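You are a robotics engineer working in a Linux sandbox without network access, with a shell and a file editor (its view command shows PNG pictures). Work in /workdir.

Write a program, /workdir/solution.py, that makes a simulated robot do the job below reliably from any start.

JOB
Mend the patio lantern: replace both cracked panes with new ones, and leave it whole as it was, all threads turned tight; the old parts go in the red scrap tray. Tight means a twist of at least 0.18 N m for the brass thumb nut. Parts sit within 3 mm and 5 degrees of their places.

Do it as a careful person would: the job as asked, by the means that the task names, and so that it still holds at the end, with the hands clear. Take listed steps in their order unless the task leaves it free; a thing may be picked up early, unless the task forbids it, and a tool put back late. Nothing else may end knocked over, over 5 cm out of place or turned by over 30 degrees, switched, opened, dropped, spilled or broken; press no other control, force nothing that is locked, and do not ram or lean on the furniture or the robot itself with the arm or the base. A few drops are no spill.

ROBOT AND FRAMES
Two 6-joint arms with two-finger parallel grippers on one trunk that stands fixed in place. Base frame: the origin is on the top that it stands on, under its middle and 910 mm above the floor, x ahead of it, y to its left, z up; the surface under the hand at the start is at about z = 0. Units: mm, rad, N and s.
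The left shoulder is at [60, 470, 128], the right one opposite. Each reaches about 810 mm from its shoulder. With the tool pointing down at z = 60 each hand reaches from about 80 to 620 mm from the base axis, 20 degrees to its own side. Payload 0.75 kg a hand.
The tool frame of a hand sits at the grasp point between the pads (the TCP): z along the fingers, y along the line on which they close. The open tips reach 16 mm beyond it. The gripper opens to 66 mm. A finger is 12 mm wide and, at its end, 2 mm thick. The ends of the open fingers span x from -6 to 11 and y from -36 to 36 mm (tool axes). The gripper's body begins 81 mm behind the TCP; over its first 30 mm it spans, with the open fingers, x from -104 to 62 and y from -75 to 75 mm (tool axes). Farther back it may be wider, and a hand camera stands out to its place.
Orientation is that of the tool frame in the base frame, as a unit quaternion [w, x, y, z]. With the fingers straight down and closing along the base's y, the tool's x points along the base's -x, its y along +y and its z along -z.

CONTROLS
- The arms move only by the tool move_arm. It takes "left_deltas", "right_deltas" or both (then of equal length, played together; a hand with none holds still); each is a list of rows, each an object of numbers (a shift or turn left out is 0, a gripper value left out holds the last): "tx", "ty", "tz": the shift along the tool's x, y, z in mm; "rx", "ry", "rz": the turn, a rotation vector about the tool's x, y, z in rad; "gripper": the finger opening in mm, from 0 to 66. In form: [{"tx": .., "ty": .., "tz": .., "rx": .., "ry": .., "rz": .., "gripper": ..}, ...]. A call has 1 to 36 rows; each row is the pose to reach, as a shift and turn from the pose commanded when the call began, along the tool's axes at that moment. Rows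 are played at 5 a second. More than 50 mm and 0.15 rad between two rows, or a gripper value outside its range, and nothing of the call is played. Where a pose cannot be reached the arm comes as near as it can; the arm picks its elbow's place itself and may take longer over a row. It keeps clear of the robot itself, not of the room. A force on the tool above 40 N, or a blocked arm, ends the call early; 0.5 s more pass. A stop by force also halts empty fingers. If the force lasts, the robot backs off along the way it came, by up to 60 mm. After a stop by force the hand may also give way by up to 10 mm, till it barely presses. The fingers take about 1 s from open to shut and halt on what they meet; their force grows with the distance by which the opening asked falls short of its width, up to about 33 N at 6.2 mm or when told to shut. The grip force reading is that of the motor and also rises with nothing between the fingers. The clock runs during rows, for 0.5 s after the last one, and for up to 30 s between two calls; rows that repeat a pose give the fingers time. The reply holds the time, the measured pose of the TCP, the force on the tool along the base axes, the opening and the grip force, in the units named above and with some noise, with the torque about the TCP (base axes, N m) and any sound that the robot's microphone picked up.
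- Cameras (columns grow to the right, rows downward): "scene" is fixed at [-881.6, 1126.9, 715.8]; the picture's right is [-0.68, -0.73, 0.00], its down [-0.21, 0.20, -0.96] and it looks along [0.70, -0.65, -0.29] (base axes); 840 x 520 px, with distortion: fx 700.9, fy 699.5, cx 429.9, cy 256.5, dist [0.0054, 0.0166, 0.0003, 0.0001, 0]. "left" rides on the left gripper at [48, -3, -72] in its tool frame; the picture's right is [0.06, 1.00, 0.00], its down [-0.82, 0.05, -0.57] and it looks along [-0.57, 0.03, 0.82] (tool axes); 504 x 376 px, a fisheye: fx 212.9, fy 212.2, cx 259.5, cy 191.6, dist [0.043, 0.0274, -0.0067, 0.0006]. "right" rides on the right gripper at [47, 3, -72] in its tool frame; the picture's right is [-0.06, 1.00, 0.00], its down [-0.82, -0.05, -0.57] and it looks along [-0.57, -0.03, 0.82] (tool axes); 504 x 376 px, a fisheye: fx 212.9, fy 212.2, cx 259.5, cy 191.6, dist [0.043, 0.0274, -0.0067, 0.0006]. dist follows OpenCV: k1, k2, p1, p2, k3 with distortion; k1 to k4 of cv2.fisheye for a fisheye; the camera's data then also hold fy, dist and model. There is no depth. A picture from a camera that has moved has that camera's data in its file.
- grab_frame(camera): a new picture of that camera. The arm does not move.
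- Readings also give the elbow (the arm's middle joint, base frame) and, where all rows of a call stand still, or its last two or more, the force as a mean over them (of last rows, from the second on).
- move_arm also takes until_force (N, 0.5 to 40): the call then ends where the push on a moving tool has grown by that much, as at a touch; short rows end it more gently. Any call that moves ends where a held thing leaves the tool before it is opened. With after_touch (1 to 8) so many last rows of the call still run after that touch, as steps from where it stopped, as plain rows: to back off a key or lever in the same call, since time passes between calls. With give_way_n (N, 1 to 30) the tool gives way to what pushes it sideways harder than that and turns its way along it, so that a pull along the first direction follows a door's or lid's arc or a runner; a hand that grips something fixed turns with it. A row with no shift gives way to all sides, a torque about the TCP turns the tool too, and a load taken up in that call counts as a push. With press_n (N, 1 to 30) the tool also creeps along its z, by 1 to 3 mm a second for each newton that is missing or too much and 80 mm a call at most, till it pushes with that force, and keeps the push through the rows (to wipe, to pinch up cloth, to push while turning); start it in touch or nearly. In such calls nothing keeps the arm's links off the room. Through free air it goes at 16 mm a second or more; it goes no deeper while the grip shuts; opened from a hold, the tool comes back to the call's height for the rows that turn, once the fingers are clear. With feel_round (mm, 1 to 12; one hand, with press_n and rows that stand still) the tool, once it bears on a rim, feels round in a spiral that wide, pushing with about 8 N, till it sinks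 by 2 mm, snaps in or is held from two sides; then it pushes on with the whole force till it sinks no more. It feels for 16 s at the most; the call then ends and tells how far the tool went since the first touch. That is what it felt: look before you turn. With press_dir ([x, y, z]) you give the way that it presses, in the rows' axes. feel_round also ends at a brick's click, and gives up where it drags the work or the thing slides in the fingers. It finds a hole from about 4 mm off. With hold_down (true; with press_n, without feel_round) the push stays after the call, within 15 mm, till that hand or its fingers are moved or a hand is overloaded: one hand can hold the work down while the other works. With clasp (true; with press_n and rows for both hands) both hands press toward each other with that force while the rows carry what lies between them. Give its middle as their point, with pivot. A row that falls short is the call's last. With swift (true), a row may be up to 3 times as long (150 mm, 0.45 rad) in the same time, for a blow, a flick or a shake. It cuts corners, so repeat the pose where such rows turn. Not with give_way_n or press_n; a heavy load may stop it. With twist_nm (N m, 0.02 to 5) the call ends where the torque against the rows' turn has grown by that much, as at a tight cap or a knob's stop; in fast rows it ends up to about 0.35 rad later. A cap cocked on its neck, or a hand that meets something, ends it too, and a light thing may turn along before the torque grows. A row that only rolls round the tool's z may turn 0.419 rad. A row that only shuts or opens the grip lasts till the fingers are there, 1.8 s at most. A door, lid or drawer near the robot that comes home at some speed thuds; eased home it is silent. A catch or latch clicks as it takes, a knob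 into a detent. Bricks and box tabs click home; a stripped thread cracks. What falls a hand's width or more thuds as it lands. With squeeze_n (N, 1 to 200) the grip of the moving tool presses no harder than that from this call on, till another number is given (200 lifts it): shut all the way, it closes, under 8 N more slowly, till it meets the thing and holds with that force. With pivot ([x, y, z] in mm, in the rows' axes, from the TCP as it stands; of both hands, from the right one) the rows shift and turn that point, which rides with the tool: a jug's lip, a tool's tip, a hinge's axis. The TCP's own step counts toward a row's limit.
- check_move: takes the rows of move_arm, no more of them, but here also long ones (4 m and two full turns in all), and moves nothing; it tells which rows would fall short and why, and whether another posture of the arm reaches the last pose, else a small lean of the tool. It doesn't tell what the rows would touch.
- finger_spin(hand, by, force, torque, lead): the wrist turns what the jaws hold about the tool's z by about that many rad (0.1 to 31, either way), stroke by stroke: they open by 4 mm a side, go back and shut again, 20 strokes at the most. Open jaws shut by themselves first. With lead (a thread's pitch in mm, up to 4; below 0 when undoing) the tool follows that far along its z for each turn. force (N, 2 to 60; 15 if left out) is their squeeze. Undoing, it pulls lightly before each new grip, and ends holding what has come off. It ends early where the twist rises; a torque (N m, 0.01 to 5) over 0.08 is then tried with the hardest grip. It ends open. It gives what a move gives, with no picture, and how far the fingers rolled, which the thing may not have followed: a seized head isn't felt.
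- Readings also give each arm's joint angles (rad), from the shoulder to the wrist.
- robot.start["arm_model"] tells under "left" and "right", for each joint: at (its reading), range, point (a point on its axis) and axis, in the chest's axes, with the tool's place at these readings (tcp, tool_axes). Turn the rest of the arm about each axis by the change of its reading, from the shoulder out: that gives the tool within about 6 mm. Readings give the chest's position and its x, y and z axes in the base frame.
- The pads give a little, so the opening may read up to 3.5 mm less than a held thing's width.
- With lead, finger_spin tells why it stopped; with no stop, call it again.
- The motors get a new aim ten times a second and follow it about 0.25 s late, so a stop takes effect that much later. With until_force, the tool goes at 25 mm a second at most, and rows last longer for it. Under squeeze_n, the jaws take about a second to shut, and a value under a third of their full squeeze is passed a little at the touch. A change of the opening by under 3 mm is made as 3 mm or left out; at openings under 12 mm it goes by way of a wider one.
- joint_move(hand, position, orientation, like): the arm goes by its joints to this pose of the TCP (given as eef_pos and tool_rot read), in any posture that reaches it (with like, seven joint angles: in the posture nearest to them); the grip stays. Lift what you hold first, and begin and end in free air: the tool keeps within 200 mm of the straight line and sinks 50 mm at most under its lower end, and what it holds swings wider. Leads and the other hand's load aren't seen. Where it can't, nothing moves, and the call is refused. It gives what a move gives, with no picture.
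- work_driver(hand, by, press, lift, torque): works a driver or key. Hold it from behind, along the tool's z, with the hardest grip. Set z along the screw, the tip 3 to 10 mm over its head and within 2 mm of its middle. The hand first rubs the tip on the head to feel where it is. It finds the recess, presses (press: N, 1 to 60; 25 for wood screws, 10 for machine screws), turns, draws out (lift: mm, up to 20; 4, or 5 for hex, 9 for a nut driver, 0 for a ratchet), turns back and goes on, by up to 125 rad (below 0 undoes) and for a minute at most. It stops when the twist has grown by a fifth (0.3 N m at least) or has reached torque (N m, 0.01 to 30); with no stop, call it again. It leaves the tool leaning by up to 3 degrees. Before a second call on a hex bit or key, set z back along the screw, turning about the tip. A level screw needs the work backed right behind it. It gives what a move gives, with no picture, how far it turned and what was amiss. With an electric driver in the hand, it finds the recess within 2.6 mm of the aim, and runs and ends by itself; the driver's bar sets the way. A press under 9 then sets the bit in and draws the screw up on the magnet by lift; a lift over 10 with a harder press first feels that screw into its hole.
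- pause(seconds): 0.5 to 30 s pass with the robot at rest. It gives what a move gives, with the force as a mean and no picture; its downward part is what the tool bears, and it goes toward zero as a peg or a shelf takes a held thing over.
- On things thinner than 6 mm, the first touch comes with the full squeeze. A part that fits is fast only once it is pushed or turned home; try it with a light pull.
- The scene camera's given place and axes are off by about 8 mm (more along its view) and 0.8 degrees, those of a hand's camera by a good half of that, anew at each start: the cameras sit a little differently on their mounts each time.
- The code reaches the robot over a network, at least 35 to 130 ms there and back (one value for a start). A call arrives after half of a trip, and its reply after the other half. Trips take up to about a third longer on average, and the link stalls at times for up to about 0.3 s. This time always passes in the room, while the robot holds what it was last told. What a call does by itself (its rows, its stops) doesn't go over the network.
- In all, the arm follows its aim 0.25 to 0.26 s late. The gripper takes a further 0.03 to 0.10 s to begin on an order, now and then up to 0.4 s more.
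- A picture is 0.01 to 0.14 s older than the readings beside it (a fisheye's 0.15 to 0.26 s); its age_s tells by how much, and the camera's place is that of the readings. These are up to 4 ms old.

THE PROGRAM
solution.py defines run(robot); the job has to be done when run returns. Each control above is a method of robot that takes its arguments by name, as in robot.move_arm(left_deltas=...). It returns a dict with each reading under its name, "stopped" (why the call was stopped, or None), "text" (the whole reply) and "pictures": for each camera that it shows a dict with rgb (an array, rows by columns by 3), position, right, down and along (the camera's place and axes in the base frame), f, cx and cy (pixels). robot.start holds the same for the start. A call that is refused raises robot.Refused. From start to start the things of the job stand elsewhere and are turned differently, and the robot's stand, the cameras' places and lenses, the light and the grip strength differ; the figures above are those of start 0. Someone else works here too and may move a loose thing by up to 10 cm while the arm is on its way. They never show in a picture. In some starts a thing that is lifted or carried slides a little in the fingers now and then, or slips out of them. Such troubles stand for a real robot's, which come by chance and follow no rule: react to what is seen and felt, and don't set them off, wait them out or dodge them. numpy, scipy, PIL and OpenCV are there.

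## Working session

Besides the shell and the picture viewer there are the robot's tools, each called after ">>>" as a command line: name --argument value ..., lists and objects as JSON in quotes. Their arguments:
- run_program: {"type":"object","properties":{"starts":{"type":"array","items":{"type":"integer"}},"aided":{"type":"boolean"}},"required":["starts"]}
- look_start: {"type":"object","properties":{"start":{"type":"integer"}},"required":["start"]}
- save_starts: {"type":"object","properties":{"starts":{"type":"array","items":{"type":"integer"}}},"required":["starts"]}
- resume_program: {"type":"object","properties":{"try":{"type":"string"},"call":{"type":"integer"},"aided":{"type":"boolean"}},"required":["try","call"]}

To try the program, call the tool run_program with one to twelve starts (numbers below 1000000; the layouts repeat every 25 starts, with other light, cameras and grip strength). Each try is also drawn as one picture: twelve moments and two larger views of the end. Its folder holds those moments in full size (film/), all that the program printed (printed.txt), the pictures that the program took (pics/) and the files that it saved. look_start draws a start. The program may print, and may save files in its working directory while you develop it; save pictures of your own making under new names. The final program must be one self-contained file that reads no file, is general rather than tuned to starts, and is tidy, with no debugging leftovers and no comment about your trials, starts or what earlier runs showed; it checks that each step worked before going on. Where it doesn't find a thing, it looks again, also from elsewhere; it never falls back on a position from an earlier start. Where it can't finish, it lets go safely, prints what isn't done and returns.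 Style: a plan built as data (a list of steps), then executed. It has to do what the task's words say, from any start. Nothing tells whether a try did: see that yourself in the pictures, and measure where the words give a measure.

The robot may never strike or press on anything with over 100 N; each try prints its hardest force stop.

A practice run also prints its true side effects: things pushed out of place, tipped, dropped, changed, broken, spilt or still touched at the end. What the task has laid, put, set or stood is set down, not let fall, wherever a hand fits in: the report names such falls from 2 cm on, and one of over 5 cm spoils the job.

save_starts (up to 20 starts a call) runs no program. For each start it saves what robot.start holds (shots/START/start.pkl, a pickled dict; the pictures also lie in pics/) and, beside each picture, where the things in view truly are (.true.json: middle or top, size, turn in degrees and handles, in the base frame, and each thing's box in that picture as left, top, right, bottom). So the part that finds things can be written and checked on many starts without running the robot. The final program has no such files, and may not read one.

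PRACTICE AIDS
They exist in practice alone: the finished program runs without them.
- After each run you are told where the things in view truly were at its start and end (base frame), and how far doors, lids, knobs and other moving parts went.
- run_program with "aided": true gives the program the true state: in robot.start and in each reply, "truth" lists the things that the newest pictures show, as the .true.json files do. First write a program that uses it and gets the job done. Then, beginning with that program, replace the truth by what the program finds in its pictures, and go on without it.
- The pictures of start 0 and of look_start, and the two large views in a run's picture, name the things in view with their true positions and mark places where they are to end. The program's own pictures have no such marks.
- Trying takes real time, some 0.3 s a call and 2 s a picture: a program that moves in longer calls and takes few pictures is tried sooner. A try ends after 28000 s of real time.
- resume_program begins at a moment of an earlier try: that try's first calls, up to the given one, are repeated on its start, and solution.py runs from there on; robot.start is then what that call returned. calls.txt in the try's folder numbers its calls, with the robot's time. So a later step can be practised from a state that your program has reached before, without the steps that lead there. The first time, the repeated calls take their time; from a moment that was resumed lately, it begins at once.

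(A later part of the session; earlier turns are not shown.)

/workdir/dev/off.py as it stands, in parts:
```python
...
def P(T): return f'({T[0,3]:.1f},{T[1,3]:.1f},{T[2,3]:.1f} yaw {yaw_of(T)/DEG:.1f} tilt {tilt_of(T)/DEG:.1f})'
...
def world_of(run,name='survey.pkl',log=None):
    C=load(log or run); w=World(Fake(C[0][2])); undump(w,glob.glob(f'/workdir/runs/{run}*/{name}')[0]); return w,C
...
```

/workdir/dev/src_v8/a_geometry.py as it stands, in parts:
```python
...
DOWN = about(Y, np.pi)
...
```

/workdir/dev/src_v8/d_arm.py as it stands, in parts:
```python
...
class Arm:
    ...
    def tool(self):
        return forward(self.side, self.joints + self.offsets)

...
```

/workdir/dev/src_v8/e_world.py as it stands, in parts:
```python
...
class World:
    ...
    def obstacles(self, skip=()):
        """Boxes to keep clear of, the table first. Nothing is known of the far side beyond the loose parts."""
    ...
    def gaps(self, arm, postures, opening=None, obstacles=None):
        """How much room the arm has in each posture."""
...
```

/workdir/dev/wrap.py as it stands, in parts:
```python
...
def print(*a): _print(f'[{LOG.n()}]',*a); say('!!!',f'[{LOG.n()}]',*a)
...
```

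>>> run_program --starts '[87,88,89,90,91,92,93,94,95,96,97,98]' --aided true

```text
start 87: the program ran to its end; ended at 1447 s after 731 calls; force stops 0; side effects: none; picture: runs/049_start87/film.png
truly, at the start (base frame, mm): patio lantern middle [233.0, -57.0, 85.0], turned 27.0 degrees; lantern pane middle [256.0, -287.0, 65.0], turned 71.0 degrees; lantern pane middle [206.0, -270.0, 65.0], turned 71.0 degrees; lantern pane middle [210.0, -12.0, 85.0], turned 27.0 degrees; lantern pane middle [188.0, -79.0, 85.0], turned 117.0 degrees; lantern frame middle [233.0, -57.0, 148.0], turned 27.0 degrees; lantern roof middle [233.0, -57.0, 189.0], turned 27.0 degrees; brass thumb nut middle [210.0, -127.0, 165.0], turned 27.0 degrees; brass thumb nut middle [256.0, 14.0, 165.0], turned 27.0 degrees; cracked pane middle [256.0, -101.0, 85.0], turned 27.0 degrees; cracked pane middle [277.0, -34.0, 85.0], turned 117.0 degrees; scrap tray top [216.0, 200.0, 4.0], turned 71.0 degrees; pane block middle [231.0, -279.0, 17.0], turned 71.0 degrees; red scrap tray middle [216.0, 200.0, 15.0], turned 71.0 degrees
truly, at the end (base frame, mm): patio lantern middle [222.0, -71.0, 85.0], turned 14.0 degrees; lantern pane middle [271.0, -57.0, 85.0], turned -76.0 degrees; lantern pane middle [235.0, -119.0, 85.0], turned 14.0 degrees; lantern pane middle [210.0, -22.0, 85.0], turned 14.0 degrees; lantern pane middle [174.0, -83.0, 85.0], turned 104.0 degrees; lantern frame middle [222.0, -70.0, 148.0], turned 14.0 degrees; lantern roof middle [222.0, -70.0, 189.0], turned 14.0 degrees; brass thumb nut middle [184.0, -135.0, 165.0], turned 40.0 degrees; brass thumb nut middle [260.0, -7.0, 165.0], turned -124.0 degrees; cracked pane middle [210.0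, 173.0, 6.0], turned -39.0 degrees; cracked pane middle [204.0, 158.0, 9.0], turned 130.0 degrees; scrap tray top [216.0, 200.0, 4.0], turned 71.0 degrees; pane block middle [232.0, -279.0, 17.0], turned 71.0 degrees; red scrap tray middle [216.0, 200.0, 15.0], turned 71.0 degrees

start 88: the program ran to its end; ended at 1516 s after 792 calls; force stops 3, the hardest at 45 N; side effects: none; picture: runs/049_start88/film.png
truly, at the start (base frame, mm): patio lantern middle [192.0, -18.0, 85.0], turned 59.0 degrees; lantern pane middle [316.0, -205.0, 65.0], turned 118.0 degrees; lantern pane middle [269.0, -230.0, 65.0], turned 118.0 degrees; lantern pane middle [150.0, 8.0, 85.0], turned 59.0 degrees; lantern pane middle [167.0, -61.0, 85.0], turned 149.0 degrees; lantern frame middle [192.0, -18.0, 148.0], turned 59.0 degrees; lantern roof middle [192.0, -18.0, 189.0], turned 59.0 degrees; brass thumb nut middle [211.0, -90.0, 165.0], turned 59.0 degrees; brass thumb nut middle [174.0, 54.0, 165.0], turned 59.0 degrees; cracked pane middle [235.0, -44.0, 85.0], turned 59.0 degrees; cracked pane middle [218.0, 25.0, 85.0], turned 149.0 degrees; scrap tray top [303.0, 216.0, 4.0], turned 91.0 degrees; pane block middle [293.0, -218.0, 17.0], turned 118.0 degrees; red scrap tray middle [303.0, 216.0, 15.0], turned 91.0 degrees
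truly, at the end (base frame, mm): patio lantern middle [184.0, -12.0, 85.0], turned 60.0 degrees; lantern pane middle [209.0, 32.0, 85.0], turned -30.0 degrees; lantern pane middle [228.0, -37.0, 85.0], turned 60.0 degrees; lantern pane middle [141.0, 14.0, 85.0], turned 60.0 degrees; lantern pane middle [159.0, -55.0, 85.0], turned 150.0 degrees; lantern frame middle [184.0, -11.0, 148.0], turned 60.0 degrees; lantern roof middle [184.0, -11.0, 189.0], turned 60.0 degrees; brass thumb nut middle [204.0, -83.0, 165.0], turned 95.0 degrees; brass thumb nut middle [165.0, 60.0, 165.0], turned -8.0 degrees; cracked pane middle [299.0, 236.0, 6.0], turned -21.0 degrees; cracked pane middle [304.0, 240.0, 9.0], turned 156.0 degrees; scrap tray top [303.0, 217.0, 4.0], turned 91.0 degrees; pane block middle [294.0, -217.0, 17.0], turned 118.0 degrees; red scrap tray middle [303.0, 217.0, 15.0], turned 91.0 degrees
[662] put back the second nut: the right arm was stopped on its way
[669] put back the second nut: the right arm was stopped on its way
[676] put back the second nut: the right arm was stopped on its way

start 89: the program ran to its end; ended at 1638 s after 859 calls; force stops 0; side effects: none; picture: runs/049_start89/film.png
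truly, at the start (base frame, mm): patio lantern middle [156.0, 52.0, 85.0], turned -72.0 degrees; lantern pane middle [218.0, 254.0, 65.0], turned -68.0 degrees; lantern pane middle [267.0, 274.0, 65.0], turned -68.0 degrees; lantern pane middle [204.0, 68.0, 85.0], turned -72.0 degrees; lantern pane middle [140.0, 100.0, 85.0], turned 18.0 degrees; lantern frame middle [156.0, 52.0, 148.0], turned -72.0 degrees; lantern roof middle [156.0, 52.0, 189.0], turned -72.0 degrees; brass thumb nut middle [90.0, 86.0, 165.0], turned -72.0 degrees; brass thumb nut middle [223.0, 19.0, 165.0], turned -72.0 degrees; cracked pane middle [109.0, 37.0, 85.0], turned -72.0 degrees; cracked pane middle [172.0, 5.0, 85.0], turned 18.0 degrees; scrap tray top [274.0, -200.0, 4.0], turned -67.0 degrees; pane block middle [243.0, 264.0, 17.0], turned -68.0 degrees; red scrap tray middle [274.0, -200.0, 15.0], turned -67.0 degrees
truly, at the end (base frame, mm): patio lantern middle [162.0, 51.0, 85.0], turned -69.0 degrees; lantern pane middle [115.0, 35.0, 85.0], turned -69.0 degrees; lantern pane middle [180.0, 5.0, 85.0], turned -159.0 degrees; lantern pane middle [209.0, 69.0, 85.0], turned -69.0 degrees; lantern pane middle [145.0, 98.0, 85.0], turned 21.0 degrees; lantern frame middle [162.0, 51.0, 148.0], turned -69.0 degrees; lantern roof middle [162.0, 51.0, 189.0], turned -69.0 degrees; brass thumb nut middle [94.0, 82.0, 165.0], turned -36.0 degrees; brass thumb nut middle [229.0, 21.0, 165.0], turned -141.0 degrees; cracked pane middle [264.0, -177.0, 6.0], turned 40.0 degrees; cracked pane middle [261.0, -164.0, 9.0], turned -128.0 degrees; scrap tray top [274.0, -200.0, 4.0], turned -67.0 degrees; pane block middle [242.0, 263.0, 17.0], turned -68.0 degrees; red scrap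 tray middle [274.0, -200.0, 15.0], turned -67.0 degrees

start 90: the program ran to its end; ended at 1839 s after 976 calls; force stops 0; side effects: none; picture: runs/049_start90/film.png
truly, at the start (base frame, mm): patio lantern middle [287.0, 113.0, 85.0], turned 91.0 degrees; lantern pane middle [239.0, -107.0, 65.0], turned 110.0 degrees; lantern pane middle [189.0, -125.0, 65.0], turned 110.0 degrees; lantern pane middle [237.0, 112.0, 85.0], turned 91.0 degrees; lantern pane middle [288.0, 63.0, 85.0], turned -179.0 degrees; lantern frame middle [287.0, 113.0, 148.0], turned 91.0 degrees; lantern roof middle [287.0, 113.0, 189.0], turned 91.0 degrees; brass thumb nut middle [341.0, 62.0, 165.0], turned 91.0 degrees; brass thumb nut middle [233.0, 164.0, 165.0], turned 91.0 degrees; cracked pane middle [337.0, 115.0, 85.0], turned 91.0 degrees; cracked pane middle [286.0, 163.0, 85.0], turned -179.0 degrees; scrap tray top [256.0, 338.0, 4.0], turned 82.0 degrees; red scrap tray middle [256.0, 338.0, 15.0], turned 82.0 degrees
truly, at the end (base frame, mm): patio lantern middle [292.0, 92.0, 85.0], turned 90.0 degrees; lantern pane middle [292.0, 142.0, 85.0], turned 0.0 degrees; lantern pane middle [342.0, 92.0, 85.0], turned 90.0 degrees; lantern pane middle [242.0, 92.0, 85.0], turned 90.0 degrees; lantern pane middle [292.0, 43.0, 85.0], turned -180.0 degrees; lantern frame middle [291.0, 93.0, 148.0], turned 90.0 degrees; lantern roof middle [291.0, 92.0, 189.0], turned 90.0 degrees; brass thumb nut middle [344.0, 40.0, 165.0], turned 154.0 degrees; brass thumb nut middle [239.0, 145.0, 165.0], turned -41.0 degrees; cracked pane middle [260.0, 321.0, 6.0], turned -30.0 degrees; cracked pane middle [255.0, 304.0, 9.0], turned 152.0 degrees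; scrap tray top [256.0, 338.0, 4.0], turned 82.0 degrees; red scrap tray middle [256.0, 338.0, 15.0], turned 82.0 degrees

start 91: the program ran to its end; ended at 1620 s after 887 calls; force stops 0; side effects: none; picture: runs/049_start91/film.png
truly, at the start (base frame, mm): patio lantern middle [198.0, -3.0, 85.0], turned 64.0 degrees; lantern pane middle [224.0, -246.0, 65.0], turned 85.0 degrees; lantern pane middle [171.0, -241.0, 65.0], turned 85.0 degrees; lantern pane middle [153.0, 19.0, 85.0], turned 64.0 degrees; lantern pane middle [176.0, -48.0, 85.0], turned 154.0 degrees; lantern frame middle [198.0, -3.0, 148.0], turned 64.0 degrees; lantern roof middle [198.0, -3.0, 189.0], turned 64.0 degrees; brass thumb nut middle [222.0, -73.0, 165.0], turned 64.0 degrees; brass thumb nut middle [173.0, 67.0, 165.0], turned 64.0 degrees; cracked pane middle [243.0, -25.0, 85.0], turned 64.0 degrees; cracked pane middle [219.0, 42.0, 85.0], turned 154.0 degrees; scrap tray top [188.0, 245.0, 4.0], turned 90.0 degrees; pane block middle [198.0, -244.0, 17.0], turned 85.0 degrees; red scrap tray middle [188.0, 245.0, 15.0], turned 90.0 degrees
truly, at the end (base frame, mm): patio lantern middle [193.0, -1.0, 85.0], turned 61.0 degrees; lantern pane middle [218.0, 43.0, 85.0], turned -29.0 degrees; lantern pane middle [237.0, -26.0, 85.0], turned 61.0 degrees; lantern pane middle [150.0, 24.0, 85.0], turned 61.0 degrees; lantern pane middle [169.0, -44.0, 85.0], turned 151.0 degrees; lantern frame middle [194.0, -1.0, 148.0], turned 61.0 degrees; lantern roof middle [194.0, -1.0, 189.0], turned 61.0 degrees; brass thumb nut middle [213.0, -72.0, 165.0], turned -159.0 degrees; brass thumb nut middle [173.0, 71.0, 165.0], turned 10.0 degrees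; cracked pane middle [189.0, 279.0, 6.0], turned 8.0 degrees; cracked pane middle [194.0, 221.0, 8.0], turned 146.0 degrees; scrap tray top [188.0, 245.0, 4.0], turned 90.0 degrees; pane block middle [242.0, -242.0, 17.0], turned 63.0 degrees; red scrap tray middle [188.0, 245.0, 15.0], turned 90.0 degrees
[540] put back the roof: the fingers don't get round the roof
[674] tighten the first nut: the fingers don't get round the lantern

start 92: the program ran to its end; ended at 1631 s after 861 calls; force stops 0; side effects: none; picture: runs/049_start92/film.png
truly, at the start (base frame, mm): patio lantern middle [191.0, -31.0, 85.0], turned 1.0 degrees; lantern pane middle [284.0, -280.0, 65.0], turned 101.0 degrees; lantern pane middle [232.0, -290.0, 65.0], turned 101.0 degrees; lantern pane middle [190.0, 19.0, 85.0], turned 1.0 degrees; lantern pane middle [141.0, -32.0, 85.0], turned 91.0 degrees; lantern frame middle [191.0, -31.0, 148.0], turned 1.0 degrees; lantern roof middle [191.0, -31.0, 189.0], turned 1.0 degrees; brass thumb nut middle [140.0, -84.0, 165.0], turned 1.0 degrees; brass thumb nut middle [243.0, 23.0, 165.0], turned 1.0 degrees; cracked pane middle [192.0, -81.0, 85.0], turned 1.0 degrees; cracked pane middle [241.0, -29.0, 85.0], turned 91.0 degrees; scrap tray top [279.0, 214.0, 4.0], turned 90.0 degrees; pane block middle [258.0, -285.0, 17.0], turned 101.0 degrees; red scrap tray middle [279.0, 214.0, 15.0], turned 90.0 degrees
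truly, at the end (base frame, mm): patio lantern middle [200.0, -28.0, 85.0], turned 3.0 degrees; lantern pane middle [250.0, -25.0, 85.0], turned -87.0 degrees; lantern pane middle [203.0, -77.0, 85.0], turned 3.0 degrees; lantern pane middle [198.0, 23.0, 85.0], turned 3.0 degrees; lantern pane middle [151.0, -30.0, 85.0], turned 93.0 degrees; lantern frame middle [200.0, -28.0, 148.0], turned 3.0 degrees; lantern roof middle [200.0, -28.0, 189.0], turned 3.0 degrees; brass thumb nut middle [151.0, -83.0, 165.0], turned 43.0 degrees; brass thumb nut middle [250.0, 28.0, 165.0], turned -82.0 degrees; cracked pane middle [287.0, 241.0, 6.0], turned -12.0 degrees; cracked pane middle [283.0, 180.0, 8.0], turned 147.0 degrees; scrap tray top [277.0, 202.0, 4.0], turned 90.0 degrees; pane block middle [259.0, -285.0, 17.0], turned 101.0 degrees; red scrap tray middle [277.0, 202.0, 15.0], turned 90.0 degrees
[499] put back the frame: the fingers don't get round the frame

start 93: the program ran to its end; ended at 1649 s after 888 calls; force stops 0; side effects: none; picture: runs/049_start93/film.png
truly, at the start (base frame, mm): patio lantern middle [75.0, 234.0, 85.0], turned -138.0 degrees; lantern pane middle [223.0, 463.0, 64.0], turned -88.0 degrees; lantern pane middle [281.0, 465.0, 65.0], turned -88.0 degrees; lantern pane middle [109.0, 197.0, 85.0], turned -138.0 degrees; lantern pane middle [113.0, 268.0, 85.0], turned -48.0 degrees; lantern frame middle [75.0, 234.0, 148.0], turned -138.0 degrees; lantern roof middle [75.0, 234.0, 189.0], turned -138.0 degrees; brass thumb nut middle [79.0, 309.0, 165.0], turned -138.0 degrees; brass thumb nut middle [72.0, 160.0, 165.0], turned -138.0 degrees; cracked pane middle [42.0, 272.0, 85.0], turned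 -138.0 degrees; cracked pane middle [38.0, 201.0, 85.0], turned -48.0 degrees; scrap tray top [204.0, -67.0, 4.0], turned -92.0 degrees; pane block middle [253.0, 464.0, 17.0], turned -88.0 degrees
truly, at the end (base frame, mm): patio lantern middle [90.0, 238.0, 85.0], turned -142.0 degrees; lantern pane middle [59.0, 277.0, 85.0], turned -142.0 degrees; lantern pane middle [51.0, 207.0, 85.0], turned 128.0 degrees; lantern pane middle [120.0, 199.0, 85.0], turned -142.0 degrees; lantern pane middle [130.0, 269.0, 85.0], turned -52.0 degrees; lantern frame middle [90.0, 237.0, 148.0], turned -142.0 degrees; lantern roof middle [90.0, 237.0, 189.0], turned -142.0 degrees; brass thumb nut middle [100.0, 312.0, 165.0], turned -102.0 degrees; brass thumb nut middle [81.0, 165.0, 165.0], turned 61.0 degrees; cracked pane middle [205.0, -97.0, 6.0], turned -22.0 degrees; cracked pane middle [201.0, -111.0, 9.0], turned 146.0 degrees; scrap tray top [204.0, -67.0, 4.0], turned -92.0 degrees; pane block middle [254.0, 464.0, 17.0], turned -88.0 degrees
[285] take off the frame: the frame has slipped out of the fingers
[405] fit the first new pane: the fingers have missed the pane
[413] fit the first new pane: the fingers have missed the pane
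[420] fit the first new pane: the fingers have missed the pane

start 94: the program ran to its end; ended at 1617 s after 878 calls; force stops 0; side effects: none; picture: runs/049_start94/film.png
truly, at the start (base frame, mm): patio lantern middle [185.0, -18.0, 85.0], turned 42.0 degrees; lantern pane middle [258.0, -292.0, 65.0], turned 63.0 degrees; lantern pane middle [211.0, -268.0, 65.0], turned 63.0 degrees; lantern pane middle [151.0, 20.0, 85.0], turned 42.0 degrees; lantern pane middle [148.0, -51.0, 85.0], turned 132.0 degrees; lantern frame middle [185.0, -18.0, 148.0], turned 42.0 degrees; lantern roof middle [185.0, -18.0, 189.0], turned 42.0 degrees; brass thumb nut middle [181.0, -92.0, 165.0], turned 42.0 degrees; brass thumb nut middle [189.0, 57.0, 165.0], turned 42.0 degrees; cracked pane middle [218.0, -55.0, 85.0], turned 42.0 degrees; cracked pane middle [222.0, 16.0, 85.0], turned 132.0 degrees; scrap tray top [294.0, 260.0, 4.0], turned 121.0 degrees; pane block middle [235.0, -280.0, 17.0], turned 63.0 degrees; red scrap tray middle [294.0, 260.0, 15.0], turned 121.0 degrees
truly, at the end (base frame, mm): patio lantern middle [185.0, -28.0, 85.0], turned 44.0 degrees; lantern pane middle [220.0, 7.0, 85.0], turned -46.0 degrees; lantern pane middle [220.0, -64.0, 85.0], turned 44.0 degrees; lantern pane middle [150.0, 8.0, 85.0], turned 44.0 degrees; lantern pane middle [149.0, -63.0, 85.0], turned 134.0 degrees; lantern frame middle [186.0, -28.0, 148.0], turned 44.0 degrees; lantern roof middle [186.0, -28.0, 189.0], turned 44.0 degrees; brass thumb nut middle [184.0, -103.0, 165.0], turned -155.0 degrees; brass thumb nut middle [186.0, 46.0, 165.0], turned -110.0 degrees; cracked pane middle [285.0, 284.0, 6.0], turned 20.0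 degrees; cracked pane middle [281.0, 299.0, 9.0], turned -174.0 degrees; scrap tray top [294.0, 261.0, 4.0], turned 121.0 degrees; pane block middle [281.0, -303.0, 17.0], turned 42.0 degrees; red scrap tray middle [294.0, 261.0, 15.0], turned 121.0 degrees
[657] tighten the first nut: the fingers don't get round the lantern

start 95: the program ran to its end; ended at 1481 s after 765 calls; force stops 0; side effects: none; picture: runs/049_start95/film.png
truly, at the start (base frame, mm): patio lantern middle [153.0, -75.0, 85.0], turned 114.0 degrees; lantern pane middle [209.0, -328.0, 65.0], turned 82.0 degrees; lantern pane middle [156.0, -320.0, 65.0], turned 82.0 degrees; lantern pane middle [108.0, -95.0, 85.0], turned 114.0 degrees; lantern pane middle [174.0, -121.0, 85.0], turned -156.0 degrees; lantern frame middle [153.0, -75.0, 148.0], turned 114.0 degrees; lantern roof middle [153.0, -75.0, 189.0], turned 114.0 degrees; brass thumb nut middle [223.0, -102.0, 165.0], turned 114.0 degrees; brass thumb nut middle [84.0, -48.0, 165.0], turned 114.0 degrees; cracked pane middle [199.0, -55.0, 85.0], turned 114.0 degrees; cracked pane middle [133.0, -29.0, 85.0], turned -156.0 degrees; scrap tray top [203.0, 217.0, 4.0], turned 61.0 degrees; pane block middle [183.0, -324.0, 17.0], turned 82.0 degrees; red scrap tray middle [203.0, 217.0, 15.0], turned 61.0 degrees
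truly, at the end (base frame, mm): patio lantern middle [159.0, -77.0, 85.0], turned 110.0 degrees; lantern pane middle [140.0, -31.0, 85.0], turned 21.0 degrees; lantern pane middle [205.0, -60.0, 85.0], turned 110.0 degrees; lantern pane middle [112.0, -94.0, 85.0], turned 110.0 degrees; lantern pane middle [177.0, -124.0, 85.0], turned -160.0 degrees; lantern frame middle [158.0, -77.0, 148.0], turned 111.0 degrees; lantern roof middle [159.0, -77.0, 189.0], turned 111.0 degrees; brass thumb nut middle [226.0, -108.0, 165.0], turned -112.0 degrees; brass thumb nut middle [91.0, -46.0, 165.0], turned 110.0 degrees; cracked pane middle [193.0, 198.0, 6.0], turned -48.0 degrees; cracked pane middle [184.0, 182.0, 9.0], turned 119.0 degrees; scrap tray top [202.0, 217.0, 4.0], turned 61.0 degrees; pane block middle [193.0, -319.0, 17.0], turned 75.0 degrees; red scrap tray middle [202.0, 217.0, 15.0], turned 61.0 degrees
[487] put back the frame: the fingers have missed the frame

start 96: the program ran to its end; ended at 1579 s after 810 calls; force stops 0; side effects: none; picture: runs/049_start96/film.png
truly, at the start (base frame, mm): patio lantern middle [226.0, 47.0, 85.0], turned -173.0 degrees; lantern pane middle [239.0, 278.0, 65.0], turned -108.0 degrees; lantern pane middle [290.0, 262.0, 65.0], turned -108.0 degrees; lantern pane middle [232.0, -3.0, 85.0], turned -173.0 degrees; lantern pane middle [275.0, 53.0, 85.0], turned -83.0 degrees; lantern frame middle [226.0, 47.0, 148.0], turned -173.0 degrees; lantern roof middle [226.0, 47.0, 189.0], turned -173.0 degrees; brass thumb nut middle [271.0, 106.0, 165.0], turned -173.0 degrees; brass thumb nut middle [180.0, -12.0, 165.0], turned -173.0 degrees; cracked pane middle [219.0, 96.0, 85.0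], turned -173.0 degrees; cracked pane middle [176.0, 40.0, 85.0], turned -83.0 degrees; scrap tray top [295.0, -204.0, 4.0], turned -58.0 degrees; pane block middle [265.0, 270.0, 17.0], turned -108.0 degrees; red scrap tray middle [295.0, -204.0, 15.0], turned -58.0 degrees
truly, at the end (base frame, mm): patio lantern middle [231.0, 40.0, 85.0], turned -170.0 degrees; lantern pane middle [223.0, 89.0, 85.0], turned -170.0 degrees; lantern pane middle [181.0, 31.0, 85.0], turned 100.0 degrees; lantern pane middle [240.0, -9.0, 85.0], turned -170.0 degrees; lantern pane middle [280.0, 49.0, 85.0], turned -80.0 degrees; lantern frame middle [231.0, 40.0, 148.0], turned -170.0 degrees; lantern roof middle [232.0, 39.0, 189.0], turned -170.0 degrees; brass thumb nut middle [273.0, 101.0, 165.0], turned -156.0 degrees; brass thumb nut middle [189.0, -21.0, 165.0], turned 26.0 degrees; cracked pane middle [281.0, -182.0, 6.0], turned 52.0 degrees; cracked pane middle [274.0, -169.0, 9.0], turned -118.0 degrees; scrap tray top [295.0, -203.0, 4.0], turned -58.0 degrees; pane block middle [263.0, 271.0, 17.0], turned -107.0 degrees; red scrap tray middle [295.0, -203.0, 15.0], turned -58.0 degrees

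start 97: the program ran to its end; ended at 1570 s after 810 calls; force stops 0; side effects: none; picture: runs/049_start97/film.png
truly, at the start (base frame, mm): patio lantern middle [220.0, -55.0, 85.0], turned 92.0 degrees; lantern pane middle [248.0, -353.0, 65.0], turned 58.0 degrees; lantern pane middle [203.0, -325.0, 65.0], turned 58.0 degrees; lantern pane middle [170.0, -57.0, 85.0], turned 92.0 degrees; lantern pane middle [221.0, -105.0, 85.0], turned -178.0 degrees; lantern frame middle [220.0, -55.0, 148.0], turned 92.0 degrees; lantern roof middle [220.0, -55.0, 189.0], turned 92.0 degrees; brass thumb nut middle [274.0, -106.0, 165.0], turned 92.0 degrees; brass thumb nut middle [165.0, -4.0, 165.0], turned 92.0 degrees; cracked pane middle [269.0, -53.0, 85.0], turned 92.0 degrees; cracked pane middle [218.0, -5.0, 85.0], turned -178.0 degrees; scrap tray top [220.0, 202.0, 4.0], turned 57.0 degrees; pane block middle [225.0, -339.0, 17.0], turned 58.0 degrees; red scrap tray middle [220.0, 202.0, 15.0], turned 57.0 degrees
truly, at the end (base frame, mm): patio lantern middle [213.0, -54.0, 85.0], turned 97.0 degrees; lantern pane middle [206.0, -4.0, 85.0], turned 7.0 degrees; lantern pane middle [263.0, -49.0, 85.0], turned 97.0 degrees; lantern pane middle [163.0, -60.0, 85.0], turned 97.0 degrees; lantern pane middle [220.0, -104.0, 85.0], turned -174.0 degrees; lantern frame middle [213.0, -55.0, 148.0], turned 97.0 degrees; lantern roof middle [212.0, -55.0, 189.0], turned 97.0 degrees; brass thumb nut middle [272.0, -100.0, 165.0], turned -133.0 degrees; brass thumb nut middle [155.0, -8.0, 165.0], turned 31.0 degrees; cracked pane middle [220.0, 187.0, 6.0], turned -54.0 degrees; cracked pane middle [214.0, 174.0, 9.0], turned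 102.0 degrees; scrap tray top [220.0, 202.0, 4.0], turned 57.0 degrees; pane block middle [226.0, -339.0, 17.0], turned 57.0 degrees; red scrap tray middle [220.0, 202.0, 15.0], turned 57.0 degrees

start 98: the program ran to its end; ended at 1722 s after 909 calls; force stops 0; side effects: none; picture: runs/049_start98/film.png
truly, at the start (base frame, mm): patio lantern middle [229.0, 9.0, 85.0], turned 74.0 degrees; lantern pane middle [224.0, -214.0, 65.0], turned 90.0 degrees; lantern pane middle [171.0, -214.0, 65.0], turned 90.0 degrees; lantern pane middle [181.0, 23.0, 85.0], turned 74.0 degrees; lantern pane middle [215.0, -39.0, 85.0], turned 164.0 degrees; lantern frame middle [229.0, 9.0, 148.0], turned 74.0 degrees; lantern roof middle [229.0, 9.0, 189.0], turned 74.0 degrees; brass thumb nut middle [265.0, -56.0, 165.0], turned 74.0 degrees; brass thumb nut middle [193.0, 74.0, 165.0], turned 74.0 degrees; cracked pane middle [277.0, -5.0, 85.0], turned 74.0 degrees; cracked pane middle [243.0, 57.0, 85.0], turned 164.0 degrees; scrap tray top [264.0, 302.0, 4.0], turned 79.0 degrees; pane block middle [197.0, -214.0, 17.0], turned 90.0 degrees; red scrap tray middle [264.0, 302.0, 15.0], turned 79.0 degrees
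truly, at the end (base frame, mm): patio lantern middle [232.0, 4.0, 85.0], turned 67.0 degrees; lantern pane middle [252.0, 51.0, 85.0], turned 157.0 degrees; lantern pane middle [278.0, -15.0, 85.0], turned 67.0 degrees; lantern pane middle [185.0, 24.0, 85.0], turned 67.0 degrees; lantern pane middle [213.0, -42.0, 85.0], turned 157.0 degrees; lantern frame middle [232.0, 5.0, 148.0], turned 68.0 degrees; lantern roof middle [231.0, 6.0, 189.0], turned 67.0 degrees; brass thumb nut middle [260.0, -64.0, 165.0], turned 68.0 degrees; brass thumb nut middle [203.0, 73.0, 165.0], turned -64.0 degrees; cracked pane middle [254.0, 280.0, 6.0], turned -38.0 degrees; cracked pane middle [256.0, 265.0, 9.0], turned -44.0 degrees; scrap tray top [264.0, 302.0, 4.0], turned 79.0 degrees; red scrap tray middle [264.0, 302.0, 15.0], turned 79.0 degrees; pane block middle [253.0, -213.0, 17.0], turned 65.0 degrees
[755] put back the second nut: the fingers have missed the second nut
```

```bash
cd /workdir && for d in runs/049_*; do echo -n "$d "; awk '/=== STEP 1[57]/{printf "%s ", last} /resisting_twist/{prev=cur; cur=$4; last=prev"/"cur}' $d/out.txt; grep -h "^cracked" $d/out.txt | tr '\n' ' '; tail -1 $d/out.txt; done; grep -n "STEP 15" -A75 runs/049_start88/out.txt | cut -c1-260
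```

```text
runs/049_start87 0.32/0.40 0.32/0.35 cracked {0, 1} === END call 731 t 1446
runs/049_start88 0.39/0.40 0.30/0.33 cracked {0, 1} === END call 792 t 1516
runs/049_start89 0.37/0.46 0.33/0.39 cracked {2, 3} === END call 859 t 1638
runs/049_start90 0.30/0.33 0.33/0.35 cracked {0, 1} === END call 976 t 1839
runs/049_start91 0.32/0.38 0.32/0.37 cracked {0, 1} === END call 887 t 1620
runs/049_start92 0.27/0.42 0.29/0.35 cracked {0, 1} === END call 861 t 1631
runs/049_start93 0.35/0.35 0.37/0.38 cracked {2, 3} === END call 888 t 1649
runs/049_start94 0.32/0.38 0.27/0.34 cracked {0, 1} === END call 878 t 1617
runs/049_start95 0.29/0.34 0.31/0.32 cracked {0, 1} === END call 765 t 1481
runs/049_start96 0.33/0.36 0.32/0.32 cracked {2, 3} === END call 810 t 1579
runs/049_start97 0.28/0.37 0.30/0.32 cracked {0, 1} === END call 810 t 1570
runs/049_start98 0.38/0.31 0.36/0.40 cracked {0, 1} === END call 909 t 1722
223:=== STEP 15 call 658 t 1248: put back the second nut
224-[661 t1258] match_nut right d 157 s 0.96 (170.7,-270.2,0.0 yaw 0.0 tilt 0.0) mid [ 170.69 -270.23    8.5 ] <brass thumb nut [167.0, -273.0, 9.0] 20.0 0> <brass thumb nut [215.0, -1.0, 165.0] -46.0 0> 
225-   # 662 move_arm ['stopped in row 12 (right hand): the force on the tool passed its limit at 45 N (the readings are from after the stop); the commanded pose is now the measured one']
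226-!!! [662] put back the second nut: the right arm was stopped on its way
227-[668 t1271] match_nut right d 158 s 0.96 (170.6,-269.9,0.0 yaw 0.0 tilt 0.0) mid [ 170.63 -269.91    8.5 ] <brass thumb nut [167.0, -273.0, 9.0] 20.0 0> <brass thumb nut [216.0, 0.0, 165.0] -46.0 0> 
228-   # 669 move_arm ['stopped in row 12 (right hand): the force on the tool passed its limit at 43 N (the readings are from after the stop); the commanded pose is now the measured one']
229-!!! [669] put back the second nut: the right arm was stopped on its way
230-[675 t1283] match_nut right d 158 s 0.96 (170.5,-270.1,0.0 yaw 0.0 tilt 0.0) mid [ 170.5  -270.14    8.5 ] <brass thumb nut [167.0, -273.0, 9.0] 20.0 0> <brass thumb nut [216.0, 0.0, 165.0] -47.0 0> 
231-   # 676 move_arm ['stopped in row 13 (right hand): the force on the tool passed its limit at 44 N (the readings are from after the stop); the commanded pose is now the measured one']
232-!!! [676] put back the second nut: the right arm was stopped on its way
233-[683 t1301] recognise right lantern (192.0,-65.3,0.8 yaw 22.3 tilt 0.3) q 0.94 n 162 <patio lantern [187.0, -68.0, 85.0] 22.0 0> 
234-[686 t1306] recognise right block (297.9,-216.5,0.5 yaw 117.6 tilt 0.0) q 1.00 n 48 <pane block [294.0, -217.0, 17.0] 118.0 0> 
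235-[690 t1314] recognise left tray (305.4,218.5,-2.6 yaw 91.0 tilt 0.2) q 0.94 n 167 <red scrap tray [303.0, 217.0, 15.0] 91.0 0> 
236-[694 t1324] match_nut right d 350 s 0.90 (172.0,-270.5,0.0 yaw 0.0 tilt 0.0) mid [ 171.99 -270.54    8.5 ] <brass thumb nut [167.0, -273.0, 9.0] 20.0 0> <brass thumb nut [216.0, 1.0, 165.0] -47.0 0> 
237-[698 t1335] match_nut right d 157 s 0.96 (170.6,-270.3,0.0 yaw 0.0 tilt 0.0) mid [ 170.61 -270.33    8.5 ] <brass thumb nut [167.0, -273.0, 9.0] 20.0 0> <brass thumb nut [216.0, 1.0, 165.0] -47.0 0> 
238-[700 t1341] approach right second nut at (170.6,-270.3,18.5 yaw 90.0 tilt 0.0) err [-0.14 -0.51 -0.25 -0.05 -0.18  0.12] q [ 1.07 -0.13  2.5  -0.03  0.79 -0.42] 
239-[701 t1342] seize right second nut F [ 0.6 -0.7 -0.1] o 23.2 
240-[705 t1356] recognise right lantern (189.5,-64.4,1.1 yaw 22.0 tilt 0.3) q 1.00 n 115 <patio lantern [187.0, -68.0, 85.0] 22.0 0> 
241-[705 t1356] measure_load True second nut in hand [-0.1   0.02 17.92  0.14  0.46 89.81] 
242-[717 t1368] descend True z 167.4 miss [-0.02 -0.72 -0.28] bear 0.6 F [-0.2  2.3  1.4] o 23.2 
243-[719 t1370] descend False z 159.9 miss [-0.25 -1.03  4.13] bear 9.5 F [ 0.1 -0.8  9.2] o 23.2 
244-=== STEP 16 call 722 t 1376: tighten the second nut
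245-[725 t1379] recognise right lantern (189.2,-64.2,0.7 yaw 22.1 tilt 0.4) q 0.72 n 152 <patio lantern [187.0, -68.0, 85.0] 22.0 0> (1.5s)
246-[726 t1383] approach right lantern at (161.2,-133.7,181.9 yaw -124.2 tilt 0.0) err [-0.5   0.28  0.79 -0.14 -0.2  -0.06] q [ 1.29 -0.01  1.74 -0.03  1.43 -2.74] (1.7s)
247-[728 t1388] resisting_twist 0.03 q5 2.73 
248-[728 t1388] felt_place [-0.4  -0.58] grip [-0.25 -0.47] end [-0.55 -0.37] 
249-[732 t1398] resisting_twist 0.05 q5 2.74 
250-[732 t1398] felt_place [-0.18  0.16] grip [-0.03  0.42] end [-0.24  0.51] 
251-[737 t1409] resisting_twist 0.06 q5 2.72 
252-[737 t1409] felt_place [-0.06 -0.21] grip [0.35 0.34] end [-0.16  0.14] 
253-[742 t1420] resisting_twist 0.04 q5 2.73 
254-[742 t1420] felt_place [0.15 0.4 ] grip [-0.21 -0.05] end [0.29 0.04] 
255-[747 t1430] resisting_twist 0.05 q5 2.73 
256-[747 t1430] felt_place [-0.2  -0.27] grip [0.25 0.33] end [-0.65  1.53] 
257-[751 t1440] resisting_twist 0.07 q5 2.73 
258-[751 t1440] felt_place [-0.13  0.16] grip [-0.06  0.31] end [-0.16  0.31] 
259-[756 t1451] resisting_twist 0.03 q5 2.73 
260-[756 t1451] felt_place [-0.03 -0.14] grip [-0.02 -0.14] end [-0.03 -0.25] 
261-   # 760 move_arm ['stopped in row 5 (right hand): the torque grew by the amount asked; the commanded pose is now the measured one']
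262-[760 t1458] felt_place [0.04 0.13] grip [-0.19 -0.2 ] end [-0.39  0.19] 
263-[765 t1464] resisting_twist 0.15 q5 -2.67 
264-[766 t1465] resisting_twist -0.03 q5 -2.59 
265-[767 t1466] resisting_twist 0.10 q5 -2.51 
266-[768 t1467] resisting_twist 0.25 q5 -2.45 
267-[769 t1468] resisting_twist 0.30 q5 -2.40 
268-[770 t1468] resisting_twist 0.33 q5 -2.37 
269-=== STEP 17 call 772 t 1472: walk the lantern home
270-[772 t1472] plan_walk [(-1, 1, 36)] 
271-[775 t1480] recognise right lantern (190.5,-64.3,1.1 yaw 21.8 tilt 0.3) q 0.81 n 203 <patio lantern [187.0, -68.0, 85.0] 22.0 0> 
272-[777 t1485] approach right lantern at (190.0,-65.1,193.1 yaw 126.8 tilt 10.0) err [-0.13  0.26  0.28 -0.01  0.03  0.06] q [ 1.2   0.16  1.49  0.12  1.42 -0.95] (1.0s)
273-[790 t1507] recognise right lantern (186.6,-9.0,0.9 yaw 60.0 tilt 0.1) q 0.74 n 201 <patio lantern [184.0, -12.0, 85.0] 60.0 0> 
274-[790 t1507] pivot [-68.  68.   0.] 36 -> (187.0,-8.8,0.9 yaw 60.0 tilt 0.0) (1.5s)
275-[790 t1507] plan_walk [] 
276-=== STEP 18 call 790 t 1507: clear the hands
277-=== END call 792 t 1516
```

```bash
cd /workdir && cat > dev/t86.py <<'EOF'
exec(open('/workdir/dev/off.py').read())
w,C=world_of('049_start88','step15.pkl')
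a=w.worker
print({n:P(T) for n,T in w.poses.items()})
for i in (660,662,663,664,665,666,667,669,676,697,699,700):
    n,k,r=C[i]
    if 'right_eef_pos' not in r: continue
    a.reply=r
    print(i,n,P(a.tool@DOWN),'q',a.joints,'F',r['right_contact_force'],'T',r['right_torque'],'o',r['right_opening'],'gap',w.gaps(a,[a.joints],None,w.obstacles(('second nut',))[1:]), len(k.get('right_deltas',[])))
    if r['stopped']: print([np.round(list(x.values()),2) for x in k['right_deltas']][8:14])
EOF
python dev/t86.py; ls runs/049_start88/pics | sed -n 1,200p | tr '\n' ' ' | cut -c1-600; sed -n 660,670p runs/049_start88/calls.txt | cut -c1-200
```

```text
{'lantern': '(190.5,-67.6,1.6 yaw 23.7 tilt 0.0)', 'block': '(296.8,-215.2,0.6 yaw 117.8 tilt 0.0)', 'tray': '(306.3,219.1,-2.4 yaw 90.9 tilt 0.0)', 'second nut': '(169.5,-270.8,0.0 yaw 0.0 tilt 0.0)'}
660 pause (169.7,-270.2,80.4 yaw 90.1 tilt 0.3) q [ 1.08 -0.29  2.39 -0.04  1.06 -0.41] F [1.9, 2.7, -1.5] T [0.0, 0.06, -0.02] o 39.2 gap [11.76] 0
662 move_arm (178.1,-263.9,36.5 yaw 89.1 tilt 4.1) q [ 1.06 -0.2   2.49 -0.03  0.8  -0.42] F [-1.0, -2.1, 3.1] T [0.37, 0.0, 0.03] o 39.2 gap [1.8] 15
[array([ 1.15,  1.99, 50.65, -0.01,  0.01, -0.01]), array([ 1.08,  2.24, 56.06, -0.01,  0.01, -0.01]), array([ 1.01,  2.48, 61.46, -0.01,  0.01, -0.01]), array([ 0.95,  2.74, 66.86, -0.01,  0.01, -0.01]), array([ 0.95,  2.74, 66.86, -0.01,  0.01, -0.01]), array([ 0.95,  2.74, 66.86, -0.01,  0.01, -0.01])]
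663 joint_move (177.9,-264.6,37.0 yaw 89.1 tilt 3.9) q [ 1.06 -0.2   2.49 -0.03  0.8  -0.42] F [-0.1, -0.9, 1.3] T [-0.1, 0.04, 0.0] o 39.2 gap [2.08] 0
664 move_arm (178.3,-263.6,37.1 yaw 89.3 tilt 4.2) q [ 1.06 -0.2   2.49 -0.02  0.8  -0.42] F [0.6, 1.3, 0.4] T [-0.12, 0.04, 0.01] o 53.2 gap [1.71] 2
665 move_arm (179.2,-262.4,83.4 yaw 89.5 tilt 4.4) q [ 1.05 -0.31  2.4  -0.02  0.99 -0.43] F [1.2, 1.8, 1.0] T [-0.11, 0.09, -0.01] o 53.2 gap [15.44] 16
666 move_arm (171.1,-270.1,81.2 yaw 90.0 tilt 0.1) q [ 1.07 -0.29  2.39 -0.03  1.06 -0.41] F [-1.3, -0.8, -1.6] T [0.09, -0.08, -0.01] o 38.4 gap [12.25] 5
667 pause (171.1,-270.0,81.3 yaw 90.0 tilt 0.1) q [ 1.07 -0.29  2.39 -0.03  1.06 -0.41] F [-0.3, 0.3, -0.9] T [0.07, -0.08, -0.04] o 38.4 gap [12.26] 0
669 move_arm (174.7,-265.5,40.3 yaw 90.1 tilt 3.0) q [ 1.07 -0.21  2.48 -0.03  0.83 -0.42] F [-0.3, -1.1, -2.2] T [0.11, -0.12, 0.0] o 38.4 gap [4.03] 15
[array([ 1.52,  3.25, 50.72, -0.01,  0.01, -0.01]), array([ 1.45,  3.5 , 56.13, -0.01,  0.01, -0.01]), array([ 1.38,  3.75, 61.53, -0.01,  0.01, -0.01]), array([ 1.31,  4.  , 66.93, -0.01,  0.01, -0.01]), array([ 1.31,  4.  , 66.93, -0.01,  0.01, -0.01]), array([ 1.31,  4.  , 66.93, -0.01,  0.01, -0.01])]
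676 move_arm (175.1,-266.3,35.4 yaw 90.1 tilt 2.9) q [ 1.06 -0.2   2.49 -0.03  0.81 -0.43] F [0.6, 0.3, -3.4] T [0.1, -0.08, 0.04] o 38.4 gap [4.38] 15
[array([ 2.08,  3.3 , 50.74, -0.01,  0.01, -0.01]), array([ 2.01,  3.54, 56.14, -0.01,  0.01, -0.01]), array([ 1.94,  3.79, 61.54, -0.01,  0.01, -0.01]), array([ 1.87,  4.04, 66.95, -0.01,  0.01, -0.01]), array([ 1.87,  4.04, 66.95, -0.01,  0.01, -0.01]), array([ 1.87,  4.04, 66.95, -0.01,  0.01, -0.01])]
697 pause (172.0,-271.8,79.0 yaw 90.0 tilt 0.4) q [ 1.07 -0.29  2.39 -0.03  1.06 -0.42] F [1.6, 0.8, -1.7] T [0.07, -0.03, 0.04] o 38.0 gap [10.43] 0
699 move_arm (171.3,-271.0,18.7 yaw 89.9 tilt 0.1) q [ 1.07 -0.13  2.5  -0.03  0.79 -0.41] F [-0.4, -1.8, 0.0] T [-0.06, 0.03, 0.0] o 38.0 gap [2.11] 15
700 move_arm (171.1,-270.2,18.7 yaw 89.9 tilt 0.2) q [ 1.07 -0.13  2.5  -0.03  0.79 -0.42] F [0.2, 1.5, -1.3] T [0.04, -0.05, -0.01] o 38.0 gap [2.3] 4
000_left.json 000_left.png 000_right.json 000_right.png 000_scene.json 000_scene.png 004_left.json 004_left.png 009_right.json 009_right.png 013_left.json 013_left.png 016_right.json 016_right.png 020_right.json 020_right.png 023_left.json 023_left.png 029_right.json 029_right.png 033_right.json 033_right.png 037_right.json 037_right.png 041_right.json 041_right.png 045_right.json 045_right.png 049_right.json 049_right.png 053_right.json 053_right.png 059_left.json 059_left.png 064_left.json 064_left.png 068_left.json 068_left.png 072_left.json 072_left.png 076_left.json 076_left.png 079_left.
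660 1258.1 s pause
661 1258.2 s grab_frame
662 1261.7 s move_arm
663 1262.6 s joint_move
664 1263.8 s move_arm
665 1267.5 s move_arm
666 1269.5 s move_arm
667 1270.6 s pause
668 1270.6 s grab_frame
669 1274.1 s move_arm
670 1274.9 s joint_move
```

```bash
cd /workdir && ls runs/049_start88/film; python -c "
from PIL import Image
im=Image.open('runs/049_start88/film.png'); print(im.size)"
```

```text
00_0s.png
01_53s.png
02_101s.png
03_165s.png
04_267s.png
05_375s.png
06_521s.png
07_713s.png
08_978s.png
09_1146s.png
10_1339s.png
11_1516s.png
(1280, 1000)
```

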